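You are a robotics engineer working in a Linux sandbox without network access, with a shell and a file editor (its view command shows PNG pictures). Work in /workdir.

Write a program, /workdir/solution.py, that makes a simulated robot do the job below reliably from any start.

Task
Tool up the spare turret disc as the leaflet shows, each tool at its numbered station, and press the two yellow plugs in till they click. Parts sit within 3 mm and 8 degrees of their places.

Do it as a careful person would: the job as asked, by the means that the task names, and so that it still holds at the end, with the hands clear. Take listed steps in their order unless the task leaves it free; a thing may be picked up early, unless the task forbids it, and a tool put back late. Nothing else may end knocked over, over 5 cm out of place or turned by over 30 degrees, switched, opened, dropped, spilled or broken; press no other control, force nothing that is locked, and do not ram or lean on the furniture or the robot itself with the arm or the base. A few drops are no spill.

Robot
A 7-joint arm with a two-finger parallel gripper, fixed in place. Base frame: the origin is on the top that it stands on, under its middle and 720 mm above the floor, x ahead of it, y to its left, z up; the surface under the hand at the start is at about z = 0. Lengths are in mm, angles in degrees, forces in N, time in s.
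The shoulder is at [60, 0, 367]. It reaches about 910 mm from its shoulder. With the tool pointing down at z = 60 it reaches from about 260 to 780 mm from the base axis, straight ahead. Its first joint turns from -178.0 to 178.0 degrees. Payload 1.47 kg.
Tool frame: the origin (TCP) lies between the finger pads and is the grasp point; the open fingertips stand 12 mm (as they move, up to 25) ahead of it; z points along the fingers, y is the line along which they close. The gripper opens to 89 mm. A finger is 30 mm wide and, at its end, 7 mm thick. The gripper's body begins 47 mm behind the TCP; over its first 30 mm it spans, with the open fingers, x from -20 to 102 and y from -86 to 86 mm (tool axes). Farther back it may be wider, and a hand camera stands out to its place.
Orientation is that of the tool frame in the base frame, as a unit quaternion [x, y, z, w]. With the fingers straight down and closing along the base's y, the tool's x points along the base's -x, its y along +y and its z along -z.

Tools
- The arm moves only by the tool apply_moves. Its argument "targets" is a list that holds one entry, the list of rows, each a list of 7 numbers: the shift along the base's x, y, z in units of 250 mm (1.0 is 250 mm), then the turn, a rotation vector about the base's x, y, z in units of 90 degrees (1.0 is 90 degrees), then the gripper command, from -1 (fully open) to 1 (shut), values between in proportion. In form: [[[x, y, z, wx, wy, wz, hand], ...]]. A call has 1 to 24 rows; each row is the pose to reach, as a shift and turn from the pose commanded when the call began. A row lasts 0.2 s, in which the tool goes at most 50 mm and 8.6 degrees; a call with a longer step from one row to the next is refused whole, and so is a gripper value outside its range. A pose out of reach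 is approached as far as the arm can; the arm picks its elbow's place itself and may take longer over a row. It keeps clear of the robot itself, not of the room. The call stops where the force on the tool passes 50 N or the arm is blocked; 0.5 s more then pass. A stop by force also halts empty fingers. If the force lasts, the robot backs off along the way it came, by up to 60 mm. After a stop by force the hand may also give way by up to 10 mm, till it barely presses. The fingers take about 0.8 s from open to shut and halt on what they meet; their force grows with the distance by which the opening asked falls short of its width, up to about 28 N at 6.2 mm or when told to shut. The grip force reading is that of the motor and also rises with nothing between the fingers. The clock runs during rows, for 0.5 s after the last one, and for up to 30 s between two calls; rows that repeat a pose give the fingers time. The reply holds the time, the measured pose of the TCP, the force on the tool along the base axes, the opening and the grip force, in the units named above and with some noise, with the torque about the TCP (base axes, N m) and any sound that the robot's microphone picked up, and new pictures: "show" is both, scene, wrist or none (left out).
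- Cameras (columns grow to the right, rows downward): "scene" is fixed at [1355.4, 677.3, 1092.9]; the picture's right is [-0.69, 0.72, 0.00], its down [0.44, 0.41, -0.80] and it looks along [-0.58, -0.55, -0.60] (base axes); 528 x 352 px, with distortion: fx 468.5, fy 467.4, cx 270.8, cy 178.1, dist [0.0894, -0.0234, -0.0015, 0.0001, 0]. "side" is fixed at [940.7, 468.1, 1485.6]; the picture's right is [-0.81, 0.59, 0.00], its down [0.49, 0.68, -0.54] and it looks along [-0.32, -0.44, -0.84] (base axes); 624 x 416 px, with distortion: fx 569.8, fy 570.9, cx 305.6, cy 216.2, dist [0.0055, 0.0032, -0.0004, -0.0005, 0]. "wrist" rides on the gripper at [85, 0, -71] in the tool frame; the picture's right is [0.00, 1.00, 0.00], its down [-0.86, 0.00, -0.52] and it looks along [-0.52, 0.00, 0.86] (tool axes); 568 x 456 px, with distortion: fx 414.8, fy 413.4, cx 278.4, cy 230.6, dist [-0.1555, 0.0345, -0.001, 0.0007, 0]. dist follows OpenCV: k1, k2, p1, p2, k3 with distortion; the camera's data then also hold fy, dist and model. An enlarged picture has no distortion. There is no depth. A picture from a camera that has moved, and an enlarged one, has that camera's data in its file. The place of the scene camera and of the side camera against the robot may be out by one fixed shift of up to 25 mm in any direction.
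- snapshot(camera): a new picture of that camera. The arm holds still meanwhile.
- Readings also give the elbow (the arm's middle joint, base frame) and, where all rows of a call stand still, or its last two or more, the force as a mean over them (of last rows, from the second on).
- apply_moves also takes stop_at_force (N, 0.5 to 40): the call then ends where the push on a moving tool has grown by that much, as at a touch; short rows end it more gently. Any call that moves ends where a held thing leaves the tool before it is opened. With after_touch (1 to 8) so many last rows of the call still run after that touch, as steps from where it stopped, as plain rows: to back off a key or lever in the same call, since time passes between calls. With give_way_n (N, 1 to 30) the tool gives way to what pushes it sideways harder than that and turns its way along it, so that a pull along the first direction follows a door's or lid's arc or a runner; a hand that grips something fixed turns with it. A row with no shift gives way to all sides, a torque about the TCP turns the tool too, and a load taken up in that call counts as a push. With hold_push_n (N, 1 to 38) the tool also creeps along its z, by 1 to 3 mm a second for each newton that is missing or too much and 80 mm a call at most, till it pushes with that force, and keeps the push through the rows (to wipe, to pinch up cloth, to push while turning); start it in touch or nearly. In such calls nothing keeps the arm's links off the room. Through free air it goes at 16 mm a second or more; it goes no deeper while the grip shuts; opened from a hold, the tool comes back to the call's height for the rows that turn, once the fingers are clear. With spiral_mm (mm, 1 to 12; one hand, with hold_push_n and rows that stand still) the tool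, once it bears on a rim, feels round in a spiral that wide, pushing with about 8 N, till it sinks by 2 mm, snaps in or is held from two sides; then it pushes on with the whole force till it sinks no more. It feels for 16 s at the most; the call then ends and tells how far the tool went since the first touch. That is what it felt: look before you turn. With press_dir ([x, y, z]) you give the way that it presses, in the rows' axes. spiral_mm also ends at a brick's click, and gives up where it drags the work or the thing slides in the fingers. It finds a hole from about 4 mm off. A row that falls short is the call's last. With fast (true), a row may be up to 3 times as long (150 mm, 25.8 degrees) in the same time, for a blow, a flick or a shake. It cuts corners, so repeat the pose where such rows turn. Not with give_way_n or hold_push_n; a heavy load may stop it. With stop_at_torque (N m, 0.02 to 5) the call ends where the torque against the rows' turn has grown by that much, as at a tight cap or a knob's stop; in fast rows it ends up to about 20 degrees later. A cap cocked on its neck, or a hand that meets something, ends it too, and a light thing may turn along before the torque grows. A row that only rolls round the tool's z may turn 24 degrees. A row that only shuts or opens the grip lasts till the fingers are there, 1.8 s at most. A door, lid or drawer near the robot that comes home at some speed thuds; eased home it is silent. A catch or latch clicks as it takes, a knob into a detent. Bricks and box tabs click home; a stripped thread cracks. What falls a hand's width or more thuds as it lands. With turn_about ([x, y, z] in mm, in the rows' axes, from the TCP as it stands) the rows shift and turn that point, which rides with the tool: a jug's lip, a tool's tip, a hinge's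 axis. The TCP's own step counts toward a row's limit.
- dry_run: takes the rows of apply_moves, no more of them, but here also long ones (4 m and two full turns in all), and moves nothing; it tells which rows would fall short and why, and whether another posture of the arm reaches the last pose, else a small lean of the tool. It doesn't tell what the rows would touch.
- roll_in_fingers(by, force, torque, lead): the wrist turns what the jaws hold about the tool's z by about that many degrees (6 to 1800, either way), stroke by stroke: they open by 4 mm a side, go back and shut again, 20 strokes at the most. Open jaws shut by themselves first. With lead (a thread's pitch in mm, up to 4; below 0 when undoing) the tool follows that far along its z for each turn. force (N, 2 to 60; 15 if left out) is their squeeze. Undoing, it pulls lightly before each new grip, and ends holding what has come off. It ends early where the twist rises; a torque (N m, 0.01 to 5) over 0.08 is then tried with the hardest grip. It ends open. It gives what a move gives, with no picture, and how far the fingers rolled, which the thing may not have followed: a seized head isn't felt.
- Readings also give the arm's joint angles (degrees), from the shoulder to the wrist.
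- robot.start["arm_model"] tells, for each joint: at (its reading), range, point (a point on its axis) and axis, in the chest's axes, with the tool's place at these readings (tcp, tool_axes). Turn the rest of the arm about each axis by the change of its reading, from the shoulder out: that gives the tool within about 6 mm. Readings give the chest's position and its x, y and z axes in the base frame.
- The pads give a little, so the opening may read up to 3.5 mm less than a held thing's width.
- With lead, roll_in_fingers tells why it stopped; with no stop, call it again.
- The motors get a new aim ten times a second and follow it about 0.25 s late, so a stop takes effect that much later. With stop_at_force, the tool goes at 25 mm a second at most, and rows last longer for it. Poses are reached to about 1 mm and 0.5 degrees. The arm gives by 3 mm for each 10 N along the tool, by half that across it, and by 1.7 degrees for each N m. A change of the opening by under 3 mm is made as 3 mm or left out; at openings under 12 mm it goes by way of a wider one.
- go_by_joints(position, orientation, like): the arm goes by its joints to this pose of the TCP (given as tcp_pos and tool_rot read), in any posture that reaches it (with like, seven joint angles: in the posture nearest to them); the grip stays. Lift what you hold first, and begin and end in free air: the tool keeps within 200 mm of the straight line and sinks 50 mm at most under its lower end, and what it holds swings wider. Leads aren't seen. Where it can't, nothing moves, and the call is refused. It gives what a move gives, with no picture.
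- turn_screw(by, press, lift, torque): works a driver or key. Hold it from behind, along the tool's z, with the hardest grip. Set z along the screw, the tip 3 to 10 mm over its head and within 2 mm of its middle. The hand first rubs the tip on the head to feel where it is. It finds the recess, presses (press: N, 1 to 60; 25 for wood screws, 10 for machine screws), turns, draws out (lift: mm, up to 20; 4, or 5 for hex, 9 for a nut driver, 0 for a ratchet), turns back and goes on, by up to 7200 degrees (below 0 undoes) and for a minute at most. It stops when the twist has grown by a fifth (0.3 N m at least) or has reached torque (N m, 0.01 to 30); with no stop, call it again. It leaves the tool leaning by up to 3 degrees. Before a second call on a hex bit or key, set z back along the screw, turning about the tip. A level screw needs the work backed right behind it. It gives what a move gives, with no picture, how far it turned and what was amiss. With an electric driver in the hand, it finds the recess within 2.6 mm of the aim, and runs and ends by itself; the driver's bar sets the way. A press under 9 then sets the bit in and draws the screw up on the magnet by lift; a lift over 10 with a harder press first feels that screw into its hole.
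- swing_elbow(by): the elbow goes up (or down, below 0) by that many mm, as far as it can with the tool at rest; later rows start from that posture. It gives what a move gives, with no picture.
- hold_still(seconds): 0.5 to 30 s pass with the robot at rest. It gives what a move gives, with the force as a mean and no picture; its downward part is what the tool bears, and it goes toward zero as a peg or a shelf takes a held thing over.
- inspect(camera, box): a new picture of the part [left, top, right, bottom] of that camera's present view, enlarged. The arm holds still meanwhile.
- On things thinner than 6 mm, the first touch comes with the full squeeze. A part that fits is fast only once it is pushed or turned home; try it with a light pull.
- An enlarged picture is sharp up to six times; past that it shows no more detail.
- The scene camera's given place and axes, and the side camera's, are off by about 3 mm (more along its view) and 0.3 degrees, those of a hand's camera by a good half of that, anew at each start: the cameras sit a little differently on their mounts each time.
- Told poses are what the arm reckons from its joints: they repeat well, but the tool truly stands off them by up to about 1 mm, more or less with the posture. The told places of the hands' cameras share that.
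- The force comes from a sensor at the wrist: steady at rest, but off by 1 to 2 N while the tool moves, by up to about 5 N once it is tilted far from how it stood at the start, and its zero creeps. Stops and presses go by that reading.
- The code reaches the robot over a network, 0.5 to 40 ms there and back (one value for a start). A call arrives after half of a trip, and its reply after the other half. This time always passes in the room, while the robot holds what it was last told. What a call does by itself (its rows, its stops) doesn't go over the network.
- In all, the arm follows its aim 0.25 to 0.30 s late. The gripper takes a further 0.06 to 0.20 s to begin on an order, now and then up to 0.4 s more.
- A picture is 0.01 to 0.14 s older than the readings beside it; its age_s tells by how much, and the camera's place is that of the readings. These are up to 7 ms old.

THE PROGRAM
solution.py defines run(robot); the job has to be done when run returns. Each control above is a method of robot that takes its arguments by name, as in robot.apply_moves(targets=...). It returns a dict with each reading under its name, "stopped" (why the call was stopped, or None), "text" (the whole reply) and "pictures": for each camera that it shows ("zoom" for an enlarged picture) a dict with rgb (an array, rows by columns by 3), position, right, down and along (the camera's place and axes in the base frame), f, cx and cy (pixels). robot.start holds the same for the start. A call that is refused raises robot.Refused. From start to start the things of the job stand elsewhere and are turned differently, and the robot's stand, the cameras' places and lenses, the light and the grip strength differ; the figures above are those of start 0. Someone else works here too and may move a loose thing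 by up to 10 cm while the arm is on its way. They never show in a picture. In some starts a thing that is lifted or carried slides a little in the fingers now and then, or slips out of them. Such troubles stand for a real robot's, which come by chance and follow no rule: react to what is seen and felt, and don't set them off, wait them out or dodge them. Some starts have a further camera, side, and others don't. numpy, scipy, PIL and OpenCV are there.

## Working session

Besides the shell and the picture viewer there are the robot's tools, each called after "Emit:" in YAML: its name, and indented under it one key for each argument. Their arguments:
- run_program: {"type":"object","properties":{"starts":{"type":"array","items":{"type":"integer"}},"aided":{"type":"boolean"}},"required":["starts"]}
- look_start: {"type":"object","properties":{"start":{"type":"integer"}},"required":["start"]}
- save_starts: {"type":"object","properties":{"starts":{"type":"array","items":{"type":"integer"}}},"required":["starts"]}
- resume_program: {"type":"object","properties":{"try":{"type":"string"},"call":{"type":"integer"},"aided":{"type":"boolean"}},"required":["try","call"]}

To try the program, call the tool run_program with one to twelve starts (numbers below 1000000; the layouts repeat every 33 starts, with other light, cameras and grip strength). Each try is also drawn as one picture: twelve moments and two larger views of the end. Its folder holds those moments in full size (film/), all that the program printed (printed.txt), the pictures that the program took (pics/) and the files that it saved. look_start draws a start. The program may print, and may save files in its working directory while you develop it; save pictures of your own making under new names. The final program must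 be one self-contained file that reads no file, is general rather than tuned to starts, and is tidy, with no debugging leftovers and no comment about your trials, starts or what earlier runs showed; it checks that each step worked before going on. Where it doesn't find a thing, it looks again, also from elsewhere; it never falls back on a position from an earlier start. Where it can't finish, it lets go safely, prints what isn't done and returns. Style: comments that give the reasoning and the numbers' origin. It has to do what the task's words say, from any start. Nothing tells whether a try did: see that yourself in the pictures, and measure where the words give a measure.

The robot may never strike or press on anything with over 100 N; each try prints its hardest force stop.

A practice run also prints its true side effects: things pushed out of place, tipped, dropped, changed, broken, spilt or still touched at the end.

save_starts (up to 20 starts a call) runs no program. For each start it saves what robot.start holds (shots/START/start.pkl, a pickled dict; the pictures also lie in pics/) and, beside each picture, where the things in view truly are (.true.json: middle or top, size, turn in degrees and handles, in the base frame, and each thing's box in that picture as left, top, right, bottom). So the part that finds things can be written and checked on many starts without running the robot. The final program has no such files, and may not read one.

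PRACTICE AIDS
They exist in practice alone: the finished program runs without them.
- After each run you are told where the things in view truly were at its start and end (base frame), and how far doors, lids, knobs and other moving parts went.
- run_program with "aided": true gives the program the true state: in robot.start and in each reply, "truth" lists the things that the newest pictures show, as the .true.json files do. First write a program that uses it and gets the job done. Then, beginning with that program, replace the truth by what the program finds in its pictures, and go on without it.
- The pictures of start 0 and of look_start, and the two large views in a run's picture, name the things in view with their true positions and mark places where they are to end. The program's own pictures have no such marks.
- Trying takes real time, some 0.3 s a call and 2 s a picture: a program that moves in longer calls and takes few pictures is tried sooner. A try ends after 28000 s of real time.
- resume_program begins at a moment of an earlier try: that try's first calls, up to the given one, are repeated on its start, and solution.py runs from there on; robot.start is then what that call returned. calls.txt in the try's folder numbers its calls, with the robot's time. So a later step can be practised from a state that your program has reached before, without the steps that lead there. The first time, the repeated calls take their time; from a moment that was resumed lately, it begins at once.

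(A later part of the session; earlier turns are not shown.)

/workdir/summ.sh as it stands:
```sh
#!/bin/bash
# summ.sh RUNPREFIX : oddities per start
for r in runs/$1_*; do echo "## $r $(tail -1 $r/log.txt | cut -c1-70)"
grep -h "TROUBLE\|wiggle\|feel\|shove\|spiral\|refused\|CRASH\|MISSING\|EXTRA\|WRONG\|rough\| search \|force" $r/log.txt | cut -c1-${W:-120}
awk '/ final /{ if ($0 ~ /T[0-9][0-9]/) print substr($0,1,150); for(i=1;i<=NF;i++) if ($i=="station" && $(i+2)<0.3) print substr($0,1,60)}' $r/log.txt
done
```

Emit:
run_program:
  starts: [79,82,83,84,85,86,87,88,89,90,91]
  aided: true

```text
start 79: the program ran to its end; ended at 789 s after 437 calls; force stops 0; side effects: none; picture: runs/036_start79/film.png
truly, at the start (base frame, mm): round tool holder middle [430.0, -172.0, 20.0], turned 144.0 degrees; round tool holder middle [411.0, -378.0, 40.0], turned -111.0 degrees; twist drill middle [119.0, -286.0, 66.0], turned 180.0 degrees; round tool holder middle [498.0, -67.0, 32.0], turned -97.0 degrees; countersink middle [-82.0, -410.0, 44.0], turned -4.0 degrees; round tool holder middle [760.0, -131.0, 32.0], turned -23.0 degrees; brass reducing sleeve middle [165.0, -443.0, 19.0], turned 126.0 degrees; thread tap middle [63.0, -286.0, 56.0], turned 180.0 degrees; square turning holder middle [656.0, -437.0, 33.0], turned -94.0 degrees; square turning holder middle [535.0, -358.0, 33.0], turned 57.0 degrees; yellow blanking plug middle [618.0, -290.0, 39.0], turned 180.0 degrees; yellow blanking plug middle [684.0, -290.0, 39.0], turned 180.0 degrees; leaflet middle [421.0, -604.0, 133.0], turned -176.0 degrees
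truly, at the end (base frame, mm): round tool holder middle [210.0, -280.0, 52.0], turned 150.0 degrees; brass reducing sleeve middle [390.0, -281.0, 77.0], turned 32.0 degrees; spot drill middle [299.0, -190.0, 96.0], turned -91.0 degrees; round tool holder middle [390.0, -280.0, 52.0], turned -57.0 degrees; brass reducing sleeve middle [299.0, -190.0, 77.0], turned 120.0 degrees; twist drill middle [210.0, -280.0, 117.0], turned -166.0 degrees; round tool holder middle [300.0, -370.0, 52.0], turned -123.0 degrees; brass reducing sleeve middle [210.0, -281.0, 77.0], turned 103.0 degrees; countersink middle [300.0, -371.0, 100.0], turned 40.0 degrees; round tool holder middle [300.0, -190.0, 52.0], turned -30.0 degrees; brass reducing sleeve middle [300.0, -371.0, 77.0], turned 137.0 degrees; thread tap middle [390.0, -281.0, 107.0], turned -86.0 degrees; square turning holder middle [226.0, -206.0, 53.0], turned 135.0 degrees; square turning holder middle [374.0, -355.0, 53.0], turned -45.0 degrees; yellow blanking plug middle [236.0, -344.0, 53.0], turned 154.0 degrees; yellow blanking plug middle [364.0, -217.0, 53.0], turned -180.0 degrees
The disc is tooled up.

start 82: the program ran to its end; ended at 774 s after 439 calls; force stops 0; side effects: none; picture: runs/036_start82/film.png
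truly, at the start (base frame, mm): round tool holder middle [380.0, -455.0, 32.0], turned -171.0 degrees; brass reducing sleeve middle [209.0, -141.0, 19.0], turned -117.0 degrees; spot drill middle [-93.0, -286.0, 45.0], turned 180.0 degrees; round tool holder middle [396.0, -88.0, 32.0], turned -139.0 degrees; brass reducing sleeve middle [-98.0, -482.0, 19.0], turned -19.0 degrees; twist drill middle [19.0, -286.0, 66.0], turned 180.0 degrees; round tool holder middle [549.0, -104.0, 32.0], turned -157.0 degrees; brass reducing sleeve middle [-33.0, -353.0, 19.0], turned -168.0 degrees; countersink middle [13.0, -465.0, 44.0], turned -111.0 degrees; round tool holder middle [714.0, -268.0, 32.0], turned 159.0 degrees; brass reducing sleeve middle [-185.0, -374.0, 19.0], turned -52.0 degrees; thread tap middle [-37.0, -286.0, 56.0], turned 180.0 degrees; square turning holder middle [463.0, -464.0, 33.0], turned 156.0 degrees; square turning holder middle [364.0, -6.0, 33.0], turned 84.0 degrees; yellow blanking plug middle [518.0, -290.0, 39.0], turned 180.0 degrees; yellow blanking plug middle [584.0, -290.0, 39.0], turned 180.0 degrees
truly, at the end (base frame, mm): round tool holder middle [290.0, -280.0, 52.0], turned -174.0 degrees; brass reducing sleeve middle [290.0, -280.0, 77.0], turned -82.0 degrees; spot drill middle [200.0, -190.0, 96.0], turned -122.0 degrees; round tool holder middle [110.0, -280.0, 52.0], turned 44.0 degrees; brass reducing sleeve middle [200.0, -370.0, 77.0], turned 10.0 degrees; twist drill middle [109.0, -279.0, 117.0], turned -164.0 degrees; round tool holder middle [200.0, -370.0, 52.0], turned 127.0 degrees; brass reducing sleeve middle [110.0, -280.0, 77.0], turned -138.0 degrees; countersink middle [200.0, -369.0, 100.0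], turned -95.0 degrees; round tool holder middle [200.0, -190.0, 52.0], turned -23.0 degrees; brass reducing sleeve middle [200.0, -190.0, 77.0], turned 15.0 degrees; thread tap middle [290.0, -280.0, 107.0], turned -79.0 degrees; square turning holder middle [274.0, -354.0, 53.0], turned -45.0 degrees; square turning holder middle [125.0, -206.0, 53.0], turned 135.0 degrees; yellow blanking plug middle [136.0, -344.0, 53.0], turned 135.0 degrees; yellow blanking plug middle [264.0, -216.0, 53.0], turned 161.0 degrees
square holder at station 6: the square holder slipped out of the fingers
The disc is tooled up.

start 83: the program ran to its end; ended at 680 s after 400 calls; force stops 0; side effects: none; picture: runs/036_start83/film.png
truly, at the start (base frame, mm): round tool holder middle [645.0, -140.0, 32.0], turned 48.0 degrees; brass reducing sleeve middle [-107.0, -147.0, 19.0], turned -104.0 degrees; spot drill middle [-43.0, -286.0, 45.0], turned 180.0 degrees; round tool holder middle [729.0, -251.0, 32.0], turned -23.0 degrees; brass reducing sleeve middle [61.0, -445.0, 19.0], turned -150.0 degrees; twist drill middle [69.0, -286.0, 66.0], turned 180.0 degrees; round tool holder middle [544.0, -385.0, 32.0], turned -55.0 degrees; brass reducing sleeve middle [-52.0, -392.0, 19.0], turned 166.0 degrees; countersink middle [194.0, -433.0, 44.0], turned 162.0 degrees; round tool holder middle [669.0, -465.0, 32.0], turned -75.0 degrees; brass reducing sleeve middle [-99.0, -214.0, 25.0], turned 180.0 degrees; thread tap middle [13.0, -286.0, 56.0], turned 180.0 degrees; square turning holder middle [488.0, -59.0, 33.0], turned -114.0 degrees; square turning holder middle [302.0, -109.0, 33.0], turned 157.0 degrees; yellow blanking plug middle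 [568.0, -290.0, 39.0], turned 180.0 degrees; yellow blanking plug middle [634.0, -290.0, 39.0], turned 180.0 degrees
truly, at the end (base frame, mm): round tool holder middle [250.0, -370.0, 52.0], turned 32.0 degrees; brass reducing sleeve middle [341.0, -280.0, 77.0], turned -59.0 degrees; spot drill middle [249.0, -190.0, 96.0], turned -106.0 degrees; round tool holder middle [340.0, -280.0, 52.0], turned -81.0 degrees; brass reducing sleeve middle [250.0, -371.0, 77.0], turned -120.0 degrees; twist drill middle [160.0, -280.0, 117.0], turned -165.0 degrees; round tool holder middle [160.0, -280.0, 52.0], turned -85.0 degrees; brass reducing sleeve middle [249.0, -190.0, 77.0], turned -137.0 degrees; countersink middle [250.0, -371.0, 100.0], turned 172.0 degrees; round tool holder middle [250.0, -190.0, 52.0], turned 168.0 degrees; brass reducing sleeve middle [160.0, -280.0, 77.0], turned -130.0 degrees; thread tap middle [341.0, -280.0, 107.0], turned -76.0 degrees; square turning holder middle [324.0, -355.0, 53.0], turned -45.0 degrees; square turning holder middle [176.0, -206.0, 53.0], turned 135.0 degrees; yellow blanking plug middle [186.0, -344.0, 53.0], turned 130.0 degrees; yellow blanking plug middle [314.0, -216.0, 53.0], turned 162.0 degrees
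The disc is tooled up.

start 84: the program ran to its end; ended at 874 s after 483 calls; force stops 0; side effects: none; picture: runs/036_start84/film.png
truly, at the start (base frame, mm): round tool holder middle [431.0, -101.0, 20.0], turned -147.0 degrees; brass reducing sleeve middle [377.0, -52.0, 12.0], turned 21.0 degrees; spot drill middle [7.0, -236.0, 45.0], turned 180.0 degrees; round tool holder middle [560.0, -7.0, 32.0], turned 41.0 degrees; brass reducing sleeve middle [7.0, -284.0, 19.0], turned 31.0 degrees; twist drill middle [119.0, -236.0, 66.0], turned 180.0 degrees; round tool holder middle [699.0, -101.0, 32.0], turned -64.0 degrees; brass reducing sleeve middle [96.0, -275.0, 20.0], turned 167.0 degrees; countersink middle [105.0, -337.0, 44.0], turned -144.0 degrees; round tool holder middle [684.0, -160.0, 38.0], turned 180.0 degrees; brass reducing sleeve middle [166.0, -325.0, 12.0], turned 88.0 degrees; thread tap middle [63.0, -236.0, 56.0], turned 180.0 degrees; square turning holder middle [490.0, -359.0, 18.0], turned -34.0 degrees; square turning holder middle [759.0, -250.0, 33.0], turned 139.0 degrees; yellow blanking plug middle [618.0, -240.0, 39.0], turned 180.0 degrees; yellow blanking plug middle [684.0, -240.0, 39.0], turned 180.0 degrees
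truly, at the end (base frame, mm): round tool holder middle [210.0, -230.0, 52.0], turned -115.0 degrees; brass reducing sleeve middle [300.0, -140.0, 77.0], turned 59.0 degrees; spot drill middle [300.0, -140.0, 96.0], turned -86.0 degrees; round tool holder middle [390.0, -230.0, 52.0], turned -152.0 degrees; brass reducing sleeve middle [300.0, -319.0, 77.0], turned 65.0 degrees; twist drill middle [210.0, -230.0, 117.0], turned -165.0 degrees; round tool holder middle [300.0, -320.0, 52.0], turned 5.0 degrees; brass reducing sleeve middle [210.0, -230.0, 77.0], turned -163.0 degrees; countersink middle [300.0, -319.0, 100.0], turned -115.0 degrees; round tool holder middle [300.0, -140.0, 52.0], turned 164.0 degrees; brass reducing sleeve middle [389.0, -230.0, 77.0], turned 106.0 degrees; thread tap middle [389.0, -230.0, 107.0], turned -70.0 degrees; square turning holder middle [374.0, -305.0, 53.0], turned -46.0 degrees; square turning holder middle [226.0, -156.0, 53.0], turned 135.0 degrees; yellow blanking plug middle [236.0, -294.0, 53.0], turned 138.0 degrees; yellow blanking plug middle [364.0, -166.0, 53.0], turned 171.0 degrees
The disc is tooled up.

start 85: the program ran to its end; ended at 679 s after 395 calls; force stops 0; side effects: none; picture: runs/036_start85/film.png
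truly, at the start (base frame, mm): round tool holder middle [496.0, -81.0, 32.0], turned 87.0 degrees; brass reducing sleeve middle [-143.0, -274.0, 19.0], turned 177.0 degrees; spot drill middle [7.0, -286.0, 45.0], turned 180.0 degrees; round tool holder middle [528.0, -445.0, 32.0], turned -139.0 degrees; brass reducing sleeve middle [63.0, -214.0, 25.0], turned 180.0 degrees; twist drill middle [119.0, -286.0, 66.0], turned 180.0 degrees; round tool holder middle [680.0, -351.0, 32.0], turned 111.0 degrees; brass reducing sleeve middle [45.0, -384.0, 19.0], turned -8.0 degrees; countersink middle [128.0, -361.0, 44.0], turned 114.0 degrees; round tool holder middle [383.0, -105.0, 32.0], turned 78.0 degrees; brass reducing sleeve middle [24.0, -334.0, 19.0], turned -77.0 degrees; thread tap middle [63.0, -286.0, 56.0], turned 180.0 degrees; square turning holder middle [287.0, -86.0, 33.0], turned 80.0 degrees; square turning holder middle [346.0, -451.0, 33.0], turned 14.0 degrees; yellow blanking plug middle [618.0, -290.0, 39.0], turned 180.0 degrees; yellow blanking plug middle [684.0, -290.0, 39.0], turned 180.0 degrees
truly, at the end (base frame, mm): round tool holder middle [300.0, -370.0, 52.0], turned 69.0 degrees; brass reducing sleeve middle [300.0, -370.0, 77.0], turned -123.0 degrees; spot drill middle [299.0, -190.0, 96.0], turned -110.0 degrees; round tool holder middle [300.0, -190.0, 52.0], turned -128.0 degrees; brass reducing sleeve middle [390.0, -280.0, 77.0], turned -166.0 degrees; twist drill middle [210.0, -279.0, 117.0], turned -166.0 degrees; round tool holder middle [390.0, -280.0, 52.0], turned 143.0 degrees; brass reducing sleeve middle [299.0, -190.0, 77.0], turned 28.0 degrees; countersink middle [300.0, -370.0, 100.0], turned 129.0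 degrees; round tool holder middle [210.0, -280.0, 52.0], turned 33.0 degrees; brass reducing sleeve middle [210.0, -280.0, 77.0], turned -48.0 degrees; thread tap middle [390.0, -280.0, 107.0], turned -91.0 degrees; square turning holder middle [374.0, -355.0, 53.0], turned -45.0 degrees; square turning holder middle [226.0, -206.0, 53.0], turned 135.0 degrees; yellow blanking plug middle [236.0, -344.0, 53.0], turned 148.0 degrees; yellow blanking plug middle [364.0, -217.0, 53.0], turned -170.0 degrees
The disc is tooled up.

start 86: the program ran to its end; ended at 759 s after 437 calls; force stops 0; side effects: none; picture: runs/036_start86/film.png
truly, at the start (base frame, mm): round tool holder middle [812.0, 294.0, 32.0], turned -135.0 degrees; brass reducing sleeve middle [344.0, -109.0, 19.0], turned 26.0 degrees; spot drill middle [207.0, -127.0, 45.0], turned -135.0 degrees; round tool holder middle [604.0, 31.0, 32.0], turned 112.0 degrees; brass reducing sleeve middle [222.0, 75.0, 19.0], turned -63.0 degrees; twist drill middle [286.0, -47.0, 66.0], turned -135.0 degrees; round tool holder middle [290.0, 257.0, 32.0], turned -108.0 degrees; brass reducing sleeve middle [133.0, -192.0, 19.0], turned 2.0 degrees; countersink middle [297.0, -307.0, 44.0], turned -165.0 degrees; round tool holder middle [408.0, 390.0, 32.0], turned 141.0 degrees; brass reducing sleeve middle [313.0, -243.0, 19.0], turned -47.0 degrees; thread tap middle [247.0, -87.0, 56.0], turned -135.0 degrees; square turning holder middle [762.0, 119.0, 33.0], turned 117.0 degrees; square turning holder middle [672.0, 522.0, 33.0], turned 10.0 degrees; yellow blanking plug middle [642.0, 303.0, 39.0], turned -135.0 degrees; yellow blanking plug middle [689.0, 349.0, 39.0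], turned -135.0 degrees
truly, at the end (base frame, mm): round tool holder middle [346.0, 148.0, 52.0], turned 72.0 degrees; brass reducing sleeve middle [346.0, 148.0, 77.0], turned 76.0 degrees; spot drill middle [346.0, 148.0, 96.0], turned -32.0 degrees; round tool holder middle [474.0, 148.0, 52.0], turned 159.0 degrees; brass reducing sleeve middle [473.0, 21.0, 77.0], turned -77.0 degrees; twist drill middle [347.0, 21.0, 117.0], turned -124.0 degrees; round tool holder middle [473.0, 21.0, 52.0], turned -146.0 degrees; brass reducing sleeve middle [474.0, 148.0, 77.0], turned -165.0 degrees; countersink middle [473.0, 21.0, 100.0], turned -106.0 degrees; round tool holder middle [347.0, 21.0, 52.0], turned -37.0 degrees; brass reducing sleeve middle [347.0, 21.0, 77.0], turned 3.0 degrees; thread tap middle [473.0, 148.0, 107.0], turned -47.0 degrees; square turning holder middle [305.0, 85.0, 53.0], turned 180.0 degrees; square turning holder middle [515.0, 85.0, 53.0], turned 0.0 degrees; yellow blanking plug middle [410.0, 175.0, 53.0], turned -140.0 degrees; yellow blanking plug middle [410.0, -5.0, 53.0], turned -171.0 degrees
round holder at station 1: the fingers did not get hold of the round holder
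The disc is tooled up.

start 87: the program ran to its end; ended at 806 s after 442 calls; force stops 0; side effects: none; picture: runs/036_start87/film.png
truly, at the start (base frame, mm): round tool holder middle [386.0, -392.0, 32.0], turned 48.0 degrees; brass reducing sleeve middle [254.0, -50.0, 19.0], turned -139.0 degrees; spot drill middle [-43.0, -236.0, 45.0], turned 180.0 degrees; round tool holder middle [436.0, -160.0, 38.0], turned 80.0 degrees; brass reducing sleeve middle [17.0, -278.0, 19.0], turned 30.0 degrees; twist drill middle [69.0, -236.0, 66.0], turned 180.0 degrees; round tool holder middle [423.0, -16.0, 32.0], turned -76.0 degrees; brass reducing sleeve middle [-189.0, -187.0, 19.0], turned -135.0 degrees; countersink middle [92.0, -322.0, 44.0], turned 1.0 degrees; round tool holder middle [458.0, -342.0, 32.0], turned 29.0 degrees; brass reducing sleeve middle [161.0, -54.0, 19.0], turned 116.0 degrees; thread tap middle [13.0, -236.0, 56.0], turned 180.0 degrees; square turning holder middle [616.0, -38.0, 33.0], turned 142.0 degrees; square turning holder middle [474.0, -26.0, 33.0], turned 85.0 degrees; yellow blanking plug middle [568.0, -240.0, 39.0], turned 180.0 degrees; yellow blanking plug middle [634.0, -240.0, 39.0], turned 180.0 degrees
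truly, at the end (base frame, mm): round tool holder middle [250.0, -320.0, 52.0], turned 64.0 degrees; brass reducing sleeve middle [340.0, -230.0, 77.0], turned 160.0 degrees; spot drill middle [249.0, -140.0, 96.0], turned -91.0 degrees; round tool holder middle [340.0, -230.0, 52.0], turned 47.0 degrees; brass reducing sleeve middle [161.0, -230.0, 77.0], turned 57.0 degrees; twist drill middle [160.0, -230.0, 117.0], turned -150.0 degrees; round tool holder middle [160.0, -230.0, 52.0], turned -93.0 degrees; brass reducing sleeve middle [249.0, -140.0, 77.0], turned -27.0 degrees; countersink middle [250.0, -320.0, 100.0], turned 32.0 degrees; round tool holder middle [250.0, -140.0, 52.0], turned 61.0 degrees; brass reducing sleeve middle [250.0, -320.0, 77.0], turned 67.0 degrees; thread tap middle [340.0, -230.0, 107.0], turned -93.0 degrees; square turning holder middle [176.0, -156.0, 53.0], turned 135.0 degrees; square turning holder middle [324.0, -305.0, 53.0], turned -45.0 degrees; yellow blanking plug middle [186.0, -294.0, 53.0], turned 145.0 degrees; yellow blanking plug middle [314.0, -166.0, 53.0], turned 178.0 degrees
round holder at station 3: the round holder is no longer where it was
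The disc is tooled up.

start 88: the program ran to its end; ended at 827 s after 456 calls; force stops 0; side effects: none; picture: runs/036_start88/film.png
truly, at the start (base frame, mm): round tool holder middle [555.0, -330.0, 32.0], turned 118.0 degrees; brass reducing sleeve middle [154.0, -87.0, 19.0], turned -67.0 degrees; spot drill middle [7.0, -236.0, 45.0], turned 180.0 degrees; round tool holder middle [592.0, -95.0, 32.0], turned 172.0 degrees; brass reducing sleeve middle [63.0, -164.0, 25.0], turned 180.0 degrees; twist drill middle [119.0, -236.0, 66.0], turned 180.0 degrees; round tool holder middle [321.0, 12.0, 32.0], turned 146.0 degrees; brass reducing sleeve middle [107.0, -323.0, 19.0], turned -151.0 degrees; countersink middle [-90.0, -336.0, 44.0], turned -134.0 degrees; round tool holder middle [666.0, -299.0, 32.0], turned -45.0 degrees; brass reducing sleeve middle [49.0, -344.0, 19.0], turned 80.0 degrees; thread tap middle [63.0, -236.0, 56.0], turned 180.0 degrees; square turning holder middle [564.0, -415.0, 33.0], turned 9.0 degrees; square turning holder middle [530.0, -10.0, 33.0], turned -76.0 degrees; yellow blanking plug middle [618.0, -240.0, 39.0], turned 180.0 degrees; yellow blanking plug middle [684.0, -240.0, 39.0], turned 180.0 degrees
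truly, at the end (base frame, mm): round tool holder middle [210.0, -230.0, 52.0], turned 65.0 degrees; brass reducing sleeve middle [300.0, -320.0, 77.0], turned -99.0 degrees; spot drill middle [300.0, -140.0, 96.0], turned -93.0 degrees; round tool holder middle [300.0, -140.0, 52.0], turned -138.0 degrees; brass reducing sleeve middle [210.0, -230.0, 77.0], turned -159.0 degrees; twist drill middle [210.0, -230.0, 117.0], turned -164.0 degrees; round tool holder middle [300.0, -320.0, 52.0], turned 119.0 degrees; brass reducing sleeve middle [390.0, -230.0, 77.0], turned -100.0 degrees; countersink middle [300.0, -320.0, 100.0], turned -89.0 degrees; round tool holder middle [390.0, -230.0, 52.0], turned 43.0 degrees; brass reducing sleeve middle [300.0, -140.0, 77.0], turned 134.0 degrees; thread tap middle [390.0, -230.0, 107.0], turned -70.0 degrees; square turning holder middle [374.0, -304.0, 53.0], turned -45.0 degrees; square turning holder middle [225.0, -156.0, 53.0], turned 135.0 degrees; yellow blanking plug middle [236.0, -294.0, 53.0], turned 143.0 degrees; yellow blanking plug middle [364.0, -166.0, 53.0], turned 177.0 degrees
The disc is tooled up.

start 89: the program ran to its end; ended at 785 s after 433 calls; force stops 0; side effects: none; picture: runs/036_start89/film.png
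truly, at the start (base frame, mm): round tool holder middle [284.0, 193.0, 32.0], turned 22.0 degrees; brass reducing sleeve middle [386.0, 258.0, 19.0], turned -123.0 degrees; spot drill middle [207.0, -127.0, 45.0], turned -135.0 degrees; round tool holder middle [664.0, 102.0, 32.0], turned 77.0 degrees; twist drill middle [286.0, -47.0, 66.0], turned -135.0 degrees; round tool holder middle [582.0, 492.0, 32.0], turned -46.0 degrees; brass reducing sleeve middle [182.0, -256.0, 19.0], turned 4.0 degrees; countersink middle [352.0, -135.0, 44.0], turned 23.0 degrees; round tool holder middle [756.0, 409.0, 32.0], turned -125.0 degrees; brass reducing sleeve middle [306.0, -15.0, 20.0], turned 52.0 degrees; thread tap middle [247.0, -87.0, 56.0], turned -135.0 degrees; square turning holder middle [468.0, 421.0, 33.0], turned 144.0 degrees; square turning holder middle [782.0, 186.0, 33.0], turned 20.0 degrees; yellow blanking plug middle [642.0, 303.0, 39.0], turned -135.0 degrees; yellow blanking plug middle [689.0, 349.0, 39.0], turned -135.0 degrees
truly, at the end (base frame, mm): round tool holder middle [473.0, 21.0, 52.0], turned 46.0 degrees; brass reducing sleeve middle [473.0, 22.0, 77.0], turned -164.0 degrees; spot drill middle [346.0, 148.0, 96.0], turned -46.0 degrees; round tool holder middle [346.0, 148.0, 52.0], turned 94.0 degrees; brass reducing sleeve middle [346.0, 21.0, 77.0], turned 128.0 degrees; twist drill middle [345.0, 21.0, 117.0], turned -118.0 degrees; round tool holder middle [473.0, 149.0, 52.0], turned -26.0 degrees; brass reducing sleeve middle [346.0, 148.0, 77.0], turned 114.0 degrees; countersink middle [473.0, 22.0, 100.0], turned 45.0 degrees; round tool holder middle [346.0, 21.0, 52.0], turned -23.0 degrees; brass reducing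 sleeve middle [473.0, 149.0, 77.0], turned 24.0 degrees; thread tap middle [473.0, 149.0, 107.0], turned -33.0 degrees; square turning holder middle [305.0, 85.0, 53.0], turned -180.0 degrees; square turning holder middle [515.0, 85.0, 53.0], turned 0.0 degrees; yellow blanking plug middle [410.0, -5.0, 53.0], turned -170.0 degrees; yellow blanking plug middle [410.0, 175.0, 53.0], turned -130.0 degrees
The disc is tooled up.

start 90: the program ran to its end; ended at 703 s after 401 calls; force stops 0; side effects: none; picture: runs/036_start90/film.png
truly, at the start (base frame, mm): round tool holder middle [475.0, -112.0, 32.0], turned -123.0 degrees; brass reducing sleeve middle [90.0, -476.0, 19.0], turned 120.0 degrees; spot drill middle [7.0, -286.0, 45.0], turned 180.0 degrees; round tool holder middle [621.0, -155.0, 32.0], turned -88.0 degrees; brass reducing sleeve middle [-49.0, -354.0, 19.0], turned -180.0 degrees; twist drill middle [119.0, -286.0, 66.0], turned 180.0 degrees; round tool holder middle [791.0, -215.0, 32.0], turned -86.0 degrees; brass reducing sleeve middle [7.0, -214.0, 25.0], turned 180.0 degrees; countersink middle [-12.0, -479.0, 44.0], turned 170.0 degrees; round tool holder middle [369.0, -68.0, 32.0], turned -67.0 degrees; brass reducing sleeve middle [107.0, -415.0, 19.0], turned -169.0 degrees; thread tap middle [63.0, -286.0, 56.0], turned 180.0 degrees; square turning holder middle [632.0, -453.0, 33.0], turned 28.0 degrees; square turning holder middle [619.0, -29.0, 33.0], turned 140.0 degrees; yellow blanking plug middle [618.0, -290.0, 39.0], turned 180.0 degrees; yellow blanking plug middle [684.0, -290.0, 39.0], turned 180.0 degrees
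truly, at the end (base frame, mm): round tool holder middle [300.0, -190.0, 52.0], turned -136.0 degrees; brass reducing sleeve middle [391.0, -281.0, 77.0], turned 153.0 degrees; spot drill middle [300.0, -189.0, 96.0], turned -98.0 degrees; round tool holder middle [390.0, -280.0, 52.0], turned -57.0 degrees; brass reducing sleeve middle [300.0, -370.0, 77.0], turned -136.0 degrees; twist drill middle [210.0, -280.0, 117.0], turned -168.0 degrees; round tool holder middle [210.0, -280.0, 52.0], turned 62.0 degrees; brass reducing sleeve middle [210.0, -280.0, 77.0], turned -136.0 degrees; countersink middle [300.0, -369.0, 100.0], turned -147.0 degrees; round tool holder middle [300.0, -370.0, 52.0], turned -80.0 degrees; brass reducing sleeve middle [300.0, -189.0, 77.0], turned -136.0 degrees; thread tap middle [391.0, -281.0, 107.0], turned -90.0 degrees; square turning holder middle [374.0, -354.0, 53.0], turned -45.0 degrees; square turning holder middle [226.0, -206.0, 53.0], turned 135.0 degrees; yellow blanking plug middle [236.0, -344.0, 53.0], turned 149.0 degrees; yellow blanking plug middle [364.0, -216.0, 53.0], turned 170.0 degrees
The disc is tooled up.

start 91: the program ran to its end; ended at 751 s after 420 calls; force stops 0; side effects: none; picture: runs/036_start91/film.png
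truly, at the start (base frame, mm): round tool holder middle [561.0, 414.0, 32.0], turned 91.0 degrees; brass reducing sleeve middle [438.0, -67.0, 19.0], turned -148.0 degrees; spot drill middle [207.0, -127.0, 45.0], turned -135.0 degrees; round tool holder middle [740.0, 311.0, 32.0], turned 171.0 degrees; twist drill middle [286.0, -47.0, 66.0], turned -135.0 degrees; round tool holder middle [384.0, 331.0, 32.0], turned -20.0 degrees; brass reducing sleeve middle [301.0, -187.0, 19.0], turned 39.0 degrees; countersink middle [481.0, -133.0, 44.0], turned -1.0 degrees; round tool holder middle [596.0, 564.0, 32.0], turned 158.0 degrees; brass reducing sleeve middle [212.0, -211.0, 12.0], turned -141.0 degrees; thread tap middle [247.0, -87.0, 56.0], turned -135.0 degrees; square turning holder middle [291.0, 168.0, 33.0], turned -83.0 degrees; square turning holder middle [643.0, 185.0, 14.0], turned -30.0 degrees; yellow blanking plug middle [642.0, 303.0, 39.0], turned -135.0 degrees; yellow blanking plug middle [689.0, 349.0, 39.0], turned -135.0 degrees
truly, at the end (base frame, mm): round tool holder middle [346.0, 148.0, 52.0], turned 164.0 degrees; brass reducing sleeve middle [474.0, 149.0, 77.0], turned -59.0 degrees; spot drill middle [346.0, 148.0, 96.0], turned -34.0 degrees; round tool holder middle [347.0, 21.0, 52.0], turned 53.0 degrees; brass reducing sleeve middle [474.0, 21.0, 77.0], turned -106.0 degrees; twist drill middle [346.0, 21.0, 117.0], turned -119.0 degrees; round tool holder middle [474.0, 21.0, 52.0], turned -60.0 degrees; brass reducing sleeve middle [346.0, 148.0, 77.0], turned 106.0 degrees; countersink middle [473.0, 22.0, 100.0], turned 19.0 degrees; round tool holder middle [474.0, 149.0, 52.0], turned 15.0 degrees; brass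 reducing sleeve middle [346.0, 21.0, 77.0], turned 147.0 degrees; thread tap middle [474.0, 149.0, 107.0], turned -42.0 degrees; square turning holder middle [305.0, 85.0, 53.0], turned -180.0 degrees; square turning holder middle [515.0, 85.0, 53.0], turned 0.0 degrees; yellow blanking plug middle [410.0, -5.0, 53.0], turned -158.0 degrees; yellow blanking plug middle [410.0, 175.0, 53.0], turned -140.0 degrees
The disc is tooled up.
```

```bash
cd /workdir && ./summ.sh 036 | grep -v "wiggle\|spiral" | cut -c1-170; for d in runs/036_*; do grep " final " $d/log.txt | grep -v "kept" | grep -E "T([3-9]|[0-9][0-9]+)( |$)" | cut -c1-200; done
```

```text
## runs/036_start79 437  788.5 end: real 1745.04 cpu 179.47 MB 220
 35   80.7 rough spot drill 0.03 0.02
## runs/036_start82 439  774.5 end: real 1686.83 cpu 171.90 MB 220
123  238.6 TROUBLE the square holder slipped out of the fingers
## runs/036_start83 400  680.3 end: real 1550.81 cpu 137.23 MB 218
## runs/036_start84 483  874.3 end: real 1814.91 cpu 214.77 MB 219
300  557.8 rough spot drill 0.01 0.02
## runs/036_start85 395  678.6 end: real 1560.79 cpu 154.84 MB 218
## runs/036_start86 437  759.2 end: real 1706.32 cpu 183.48 MB 226
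165  296.5 TROUBLE the fingers did not get hold of the round holder
## runs/036_start87 442  805.6 end: real 1719.82 cpu 203.87 MB 220
206  381.2 TROUBLE the round holder is no longer where it was
211  387.8     close MISSING round holder [423.0, -16.0, 32.0] T180
215  394.9     close MISSING round holder [423.0, -16.0, 32.0] T180
## runs/036_start88 455  827.0 end: real 1751.80 cpu 204.82 MB 237
108  211.9     close MISSING square holder [564.0, -415.0, 33.0] T0
108  211.9 refused [-79 -38 0 124 0 78 0]
132  245.8 kept 18 search pics [36, 37, 38, 39, 40, 41, 42, 43, 44, 45, 46, 47]
132  245.8     search MISSING round holder [555.0, -330.0, 32.0] T0
132  245.8     search MISSING square holder [564.0, -415.0, 33.0] T0
137  286.1     close MISSING round holder [555.0, -330.0, 32.0] T0
283  536.6 feel 0.58 True
284  538.3 feel -1.62 True
## runs/036_start89 433  785.0 end: real 1713.33 cpu 206.36 MB 255
106  205.7     close MISSING square holder [782.0, 186.0, 33.0] T0
131  237.8 kept 18 search pics [36, 37, 38, 39, 40, 41, 42, 43, 44, 45, 46, 47]
131  237.8     search MISSING square holder [782.0, 186.0, 33.0] T0
## runs/036_start90 401  703.2 end: real 1569.90 cpu 149.21 MB 217
## runs/036_start91 420  750.9 end: real 1681.43 cpu 179.18 MB 225
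```

View /workdir/runs/036_start79/film.png

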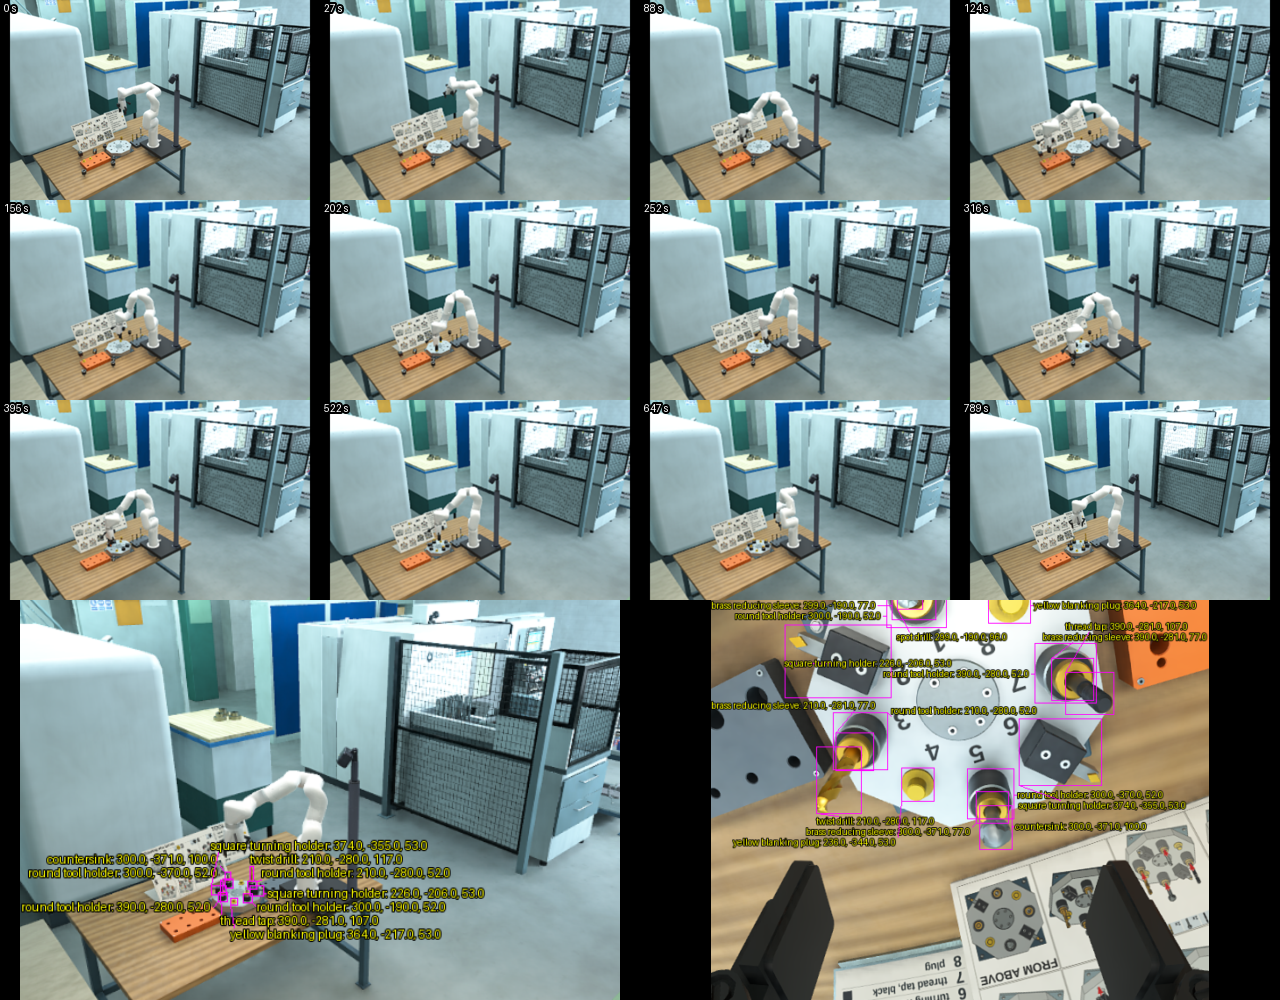

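```bash
cd /workdir && cat build.sh && ./build.sh final && python3 unused.py; awk 'length>120' solution.py | wc -l; grep -nE "#dev|note\(|keep\(|report\(|truth|pickle|open\(|start ?[0-9]|run 0|layout" solution.py | head; python3 -c "import ast;ast.parse(open('solution.py').read())"; sed -n 1,45p solution.py
```

```text
#!/bin/bash
# build.sh dev | final
cd /workdir
if [ "$1" = final ]; then cat src/[0-8][05]_*.py | grep -v '#dev$' > solution.py
else cat src/[0-9][05]_*.py > solution.py; fi
python3 -c "compile(open('solution.py').read(),'solution.py','exec')" && wc -l solution.py
2192 solution.py
unused def __str__
attrs set()
[]
0
1256:        self._note(robot.start)
1258:    def _note(self, reply):
1267:            self._note(self.robot.apply_moves(targets=[rows.tolist()], **options))
1354:            self._note(self.robot.go_by_joints(position=tool[:3, 3].tolist(), like=joints.tolist(),
1613:    # The fingers are 30 mm thick either way.  They start 8 mm behind it and pass 3 mm over what it lies on.
"""Tools up the spare turret disc as its leaflet shows.

The disc, the racks, the two boards and the sixteen parts are known by their shapes and finishes only.  Where
they stand is found with the hand's camera, by fitting these models to the colours and edges of its pictures.

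For each place on the disc, in the leaflet's order, the program
  1. takes a close look at a fitting part,
  2. plans a grasp that suits both where the part is and where it is to go, or else one that sets it down
     in a better way first,
  3. looks how the part sits in the fingers, lines it up with its hole and lowers it by feel,
  4. checks by feel and by sight that it is home.
After any trouble it frees the hand, looks again and goes on from what it then sees.

Lengths are in mm, angles in degrees, forces in N.  A pose is a 4x4 matrix.
"""
import itertools
import re
from collections import Counter
from dataclasses import dataclass, field
from functools import cached_property, lru_cache, partial

import cv2
import numpy as np
from scipy.spatial.transform import Rotation, Slerp


# ------------------------------------------------------------------ geometry

X, Y, Z = np.eye(3)


def pose(at=(0, 0, 0), rot=np.eye(3)):
    """One pose, or a stack of them."""
    at = np.asarray(at, float)
    T = np.zeros((*np.broadcast_shapes(at.shape[:-1], rot.shape[:-2]), 4, 4))
    T[..., :3, :3], T[..., :3, 3], T[..., 3, 3] = rot, at, 1
    return T


def turn(axis, angle=1.0):
    """The rotation about `axis` by `angle` times its length; either may be a stack."""
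    vector = np.asarray(axis, float) * np.asarray(angle, float)[..., None]
    return Rotation.from_rotvec(vector.reshape(-1, 3), degrees=True).as_matrix().reshape(*vector.shape, 3)
```

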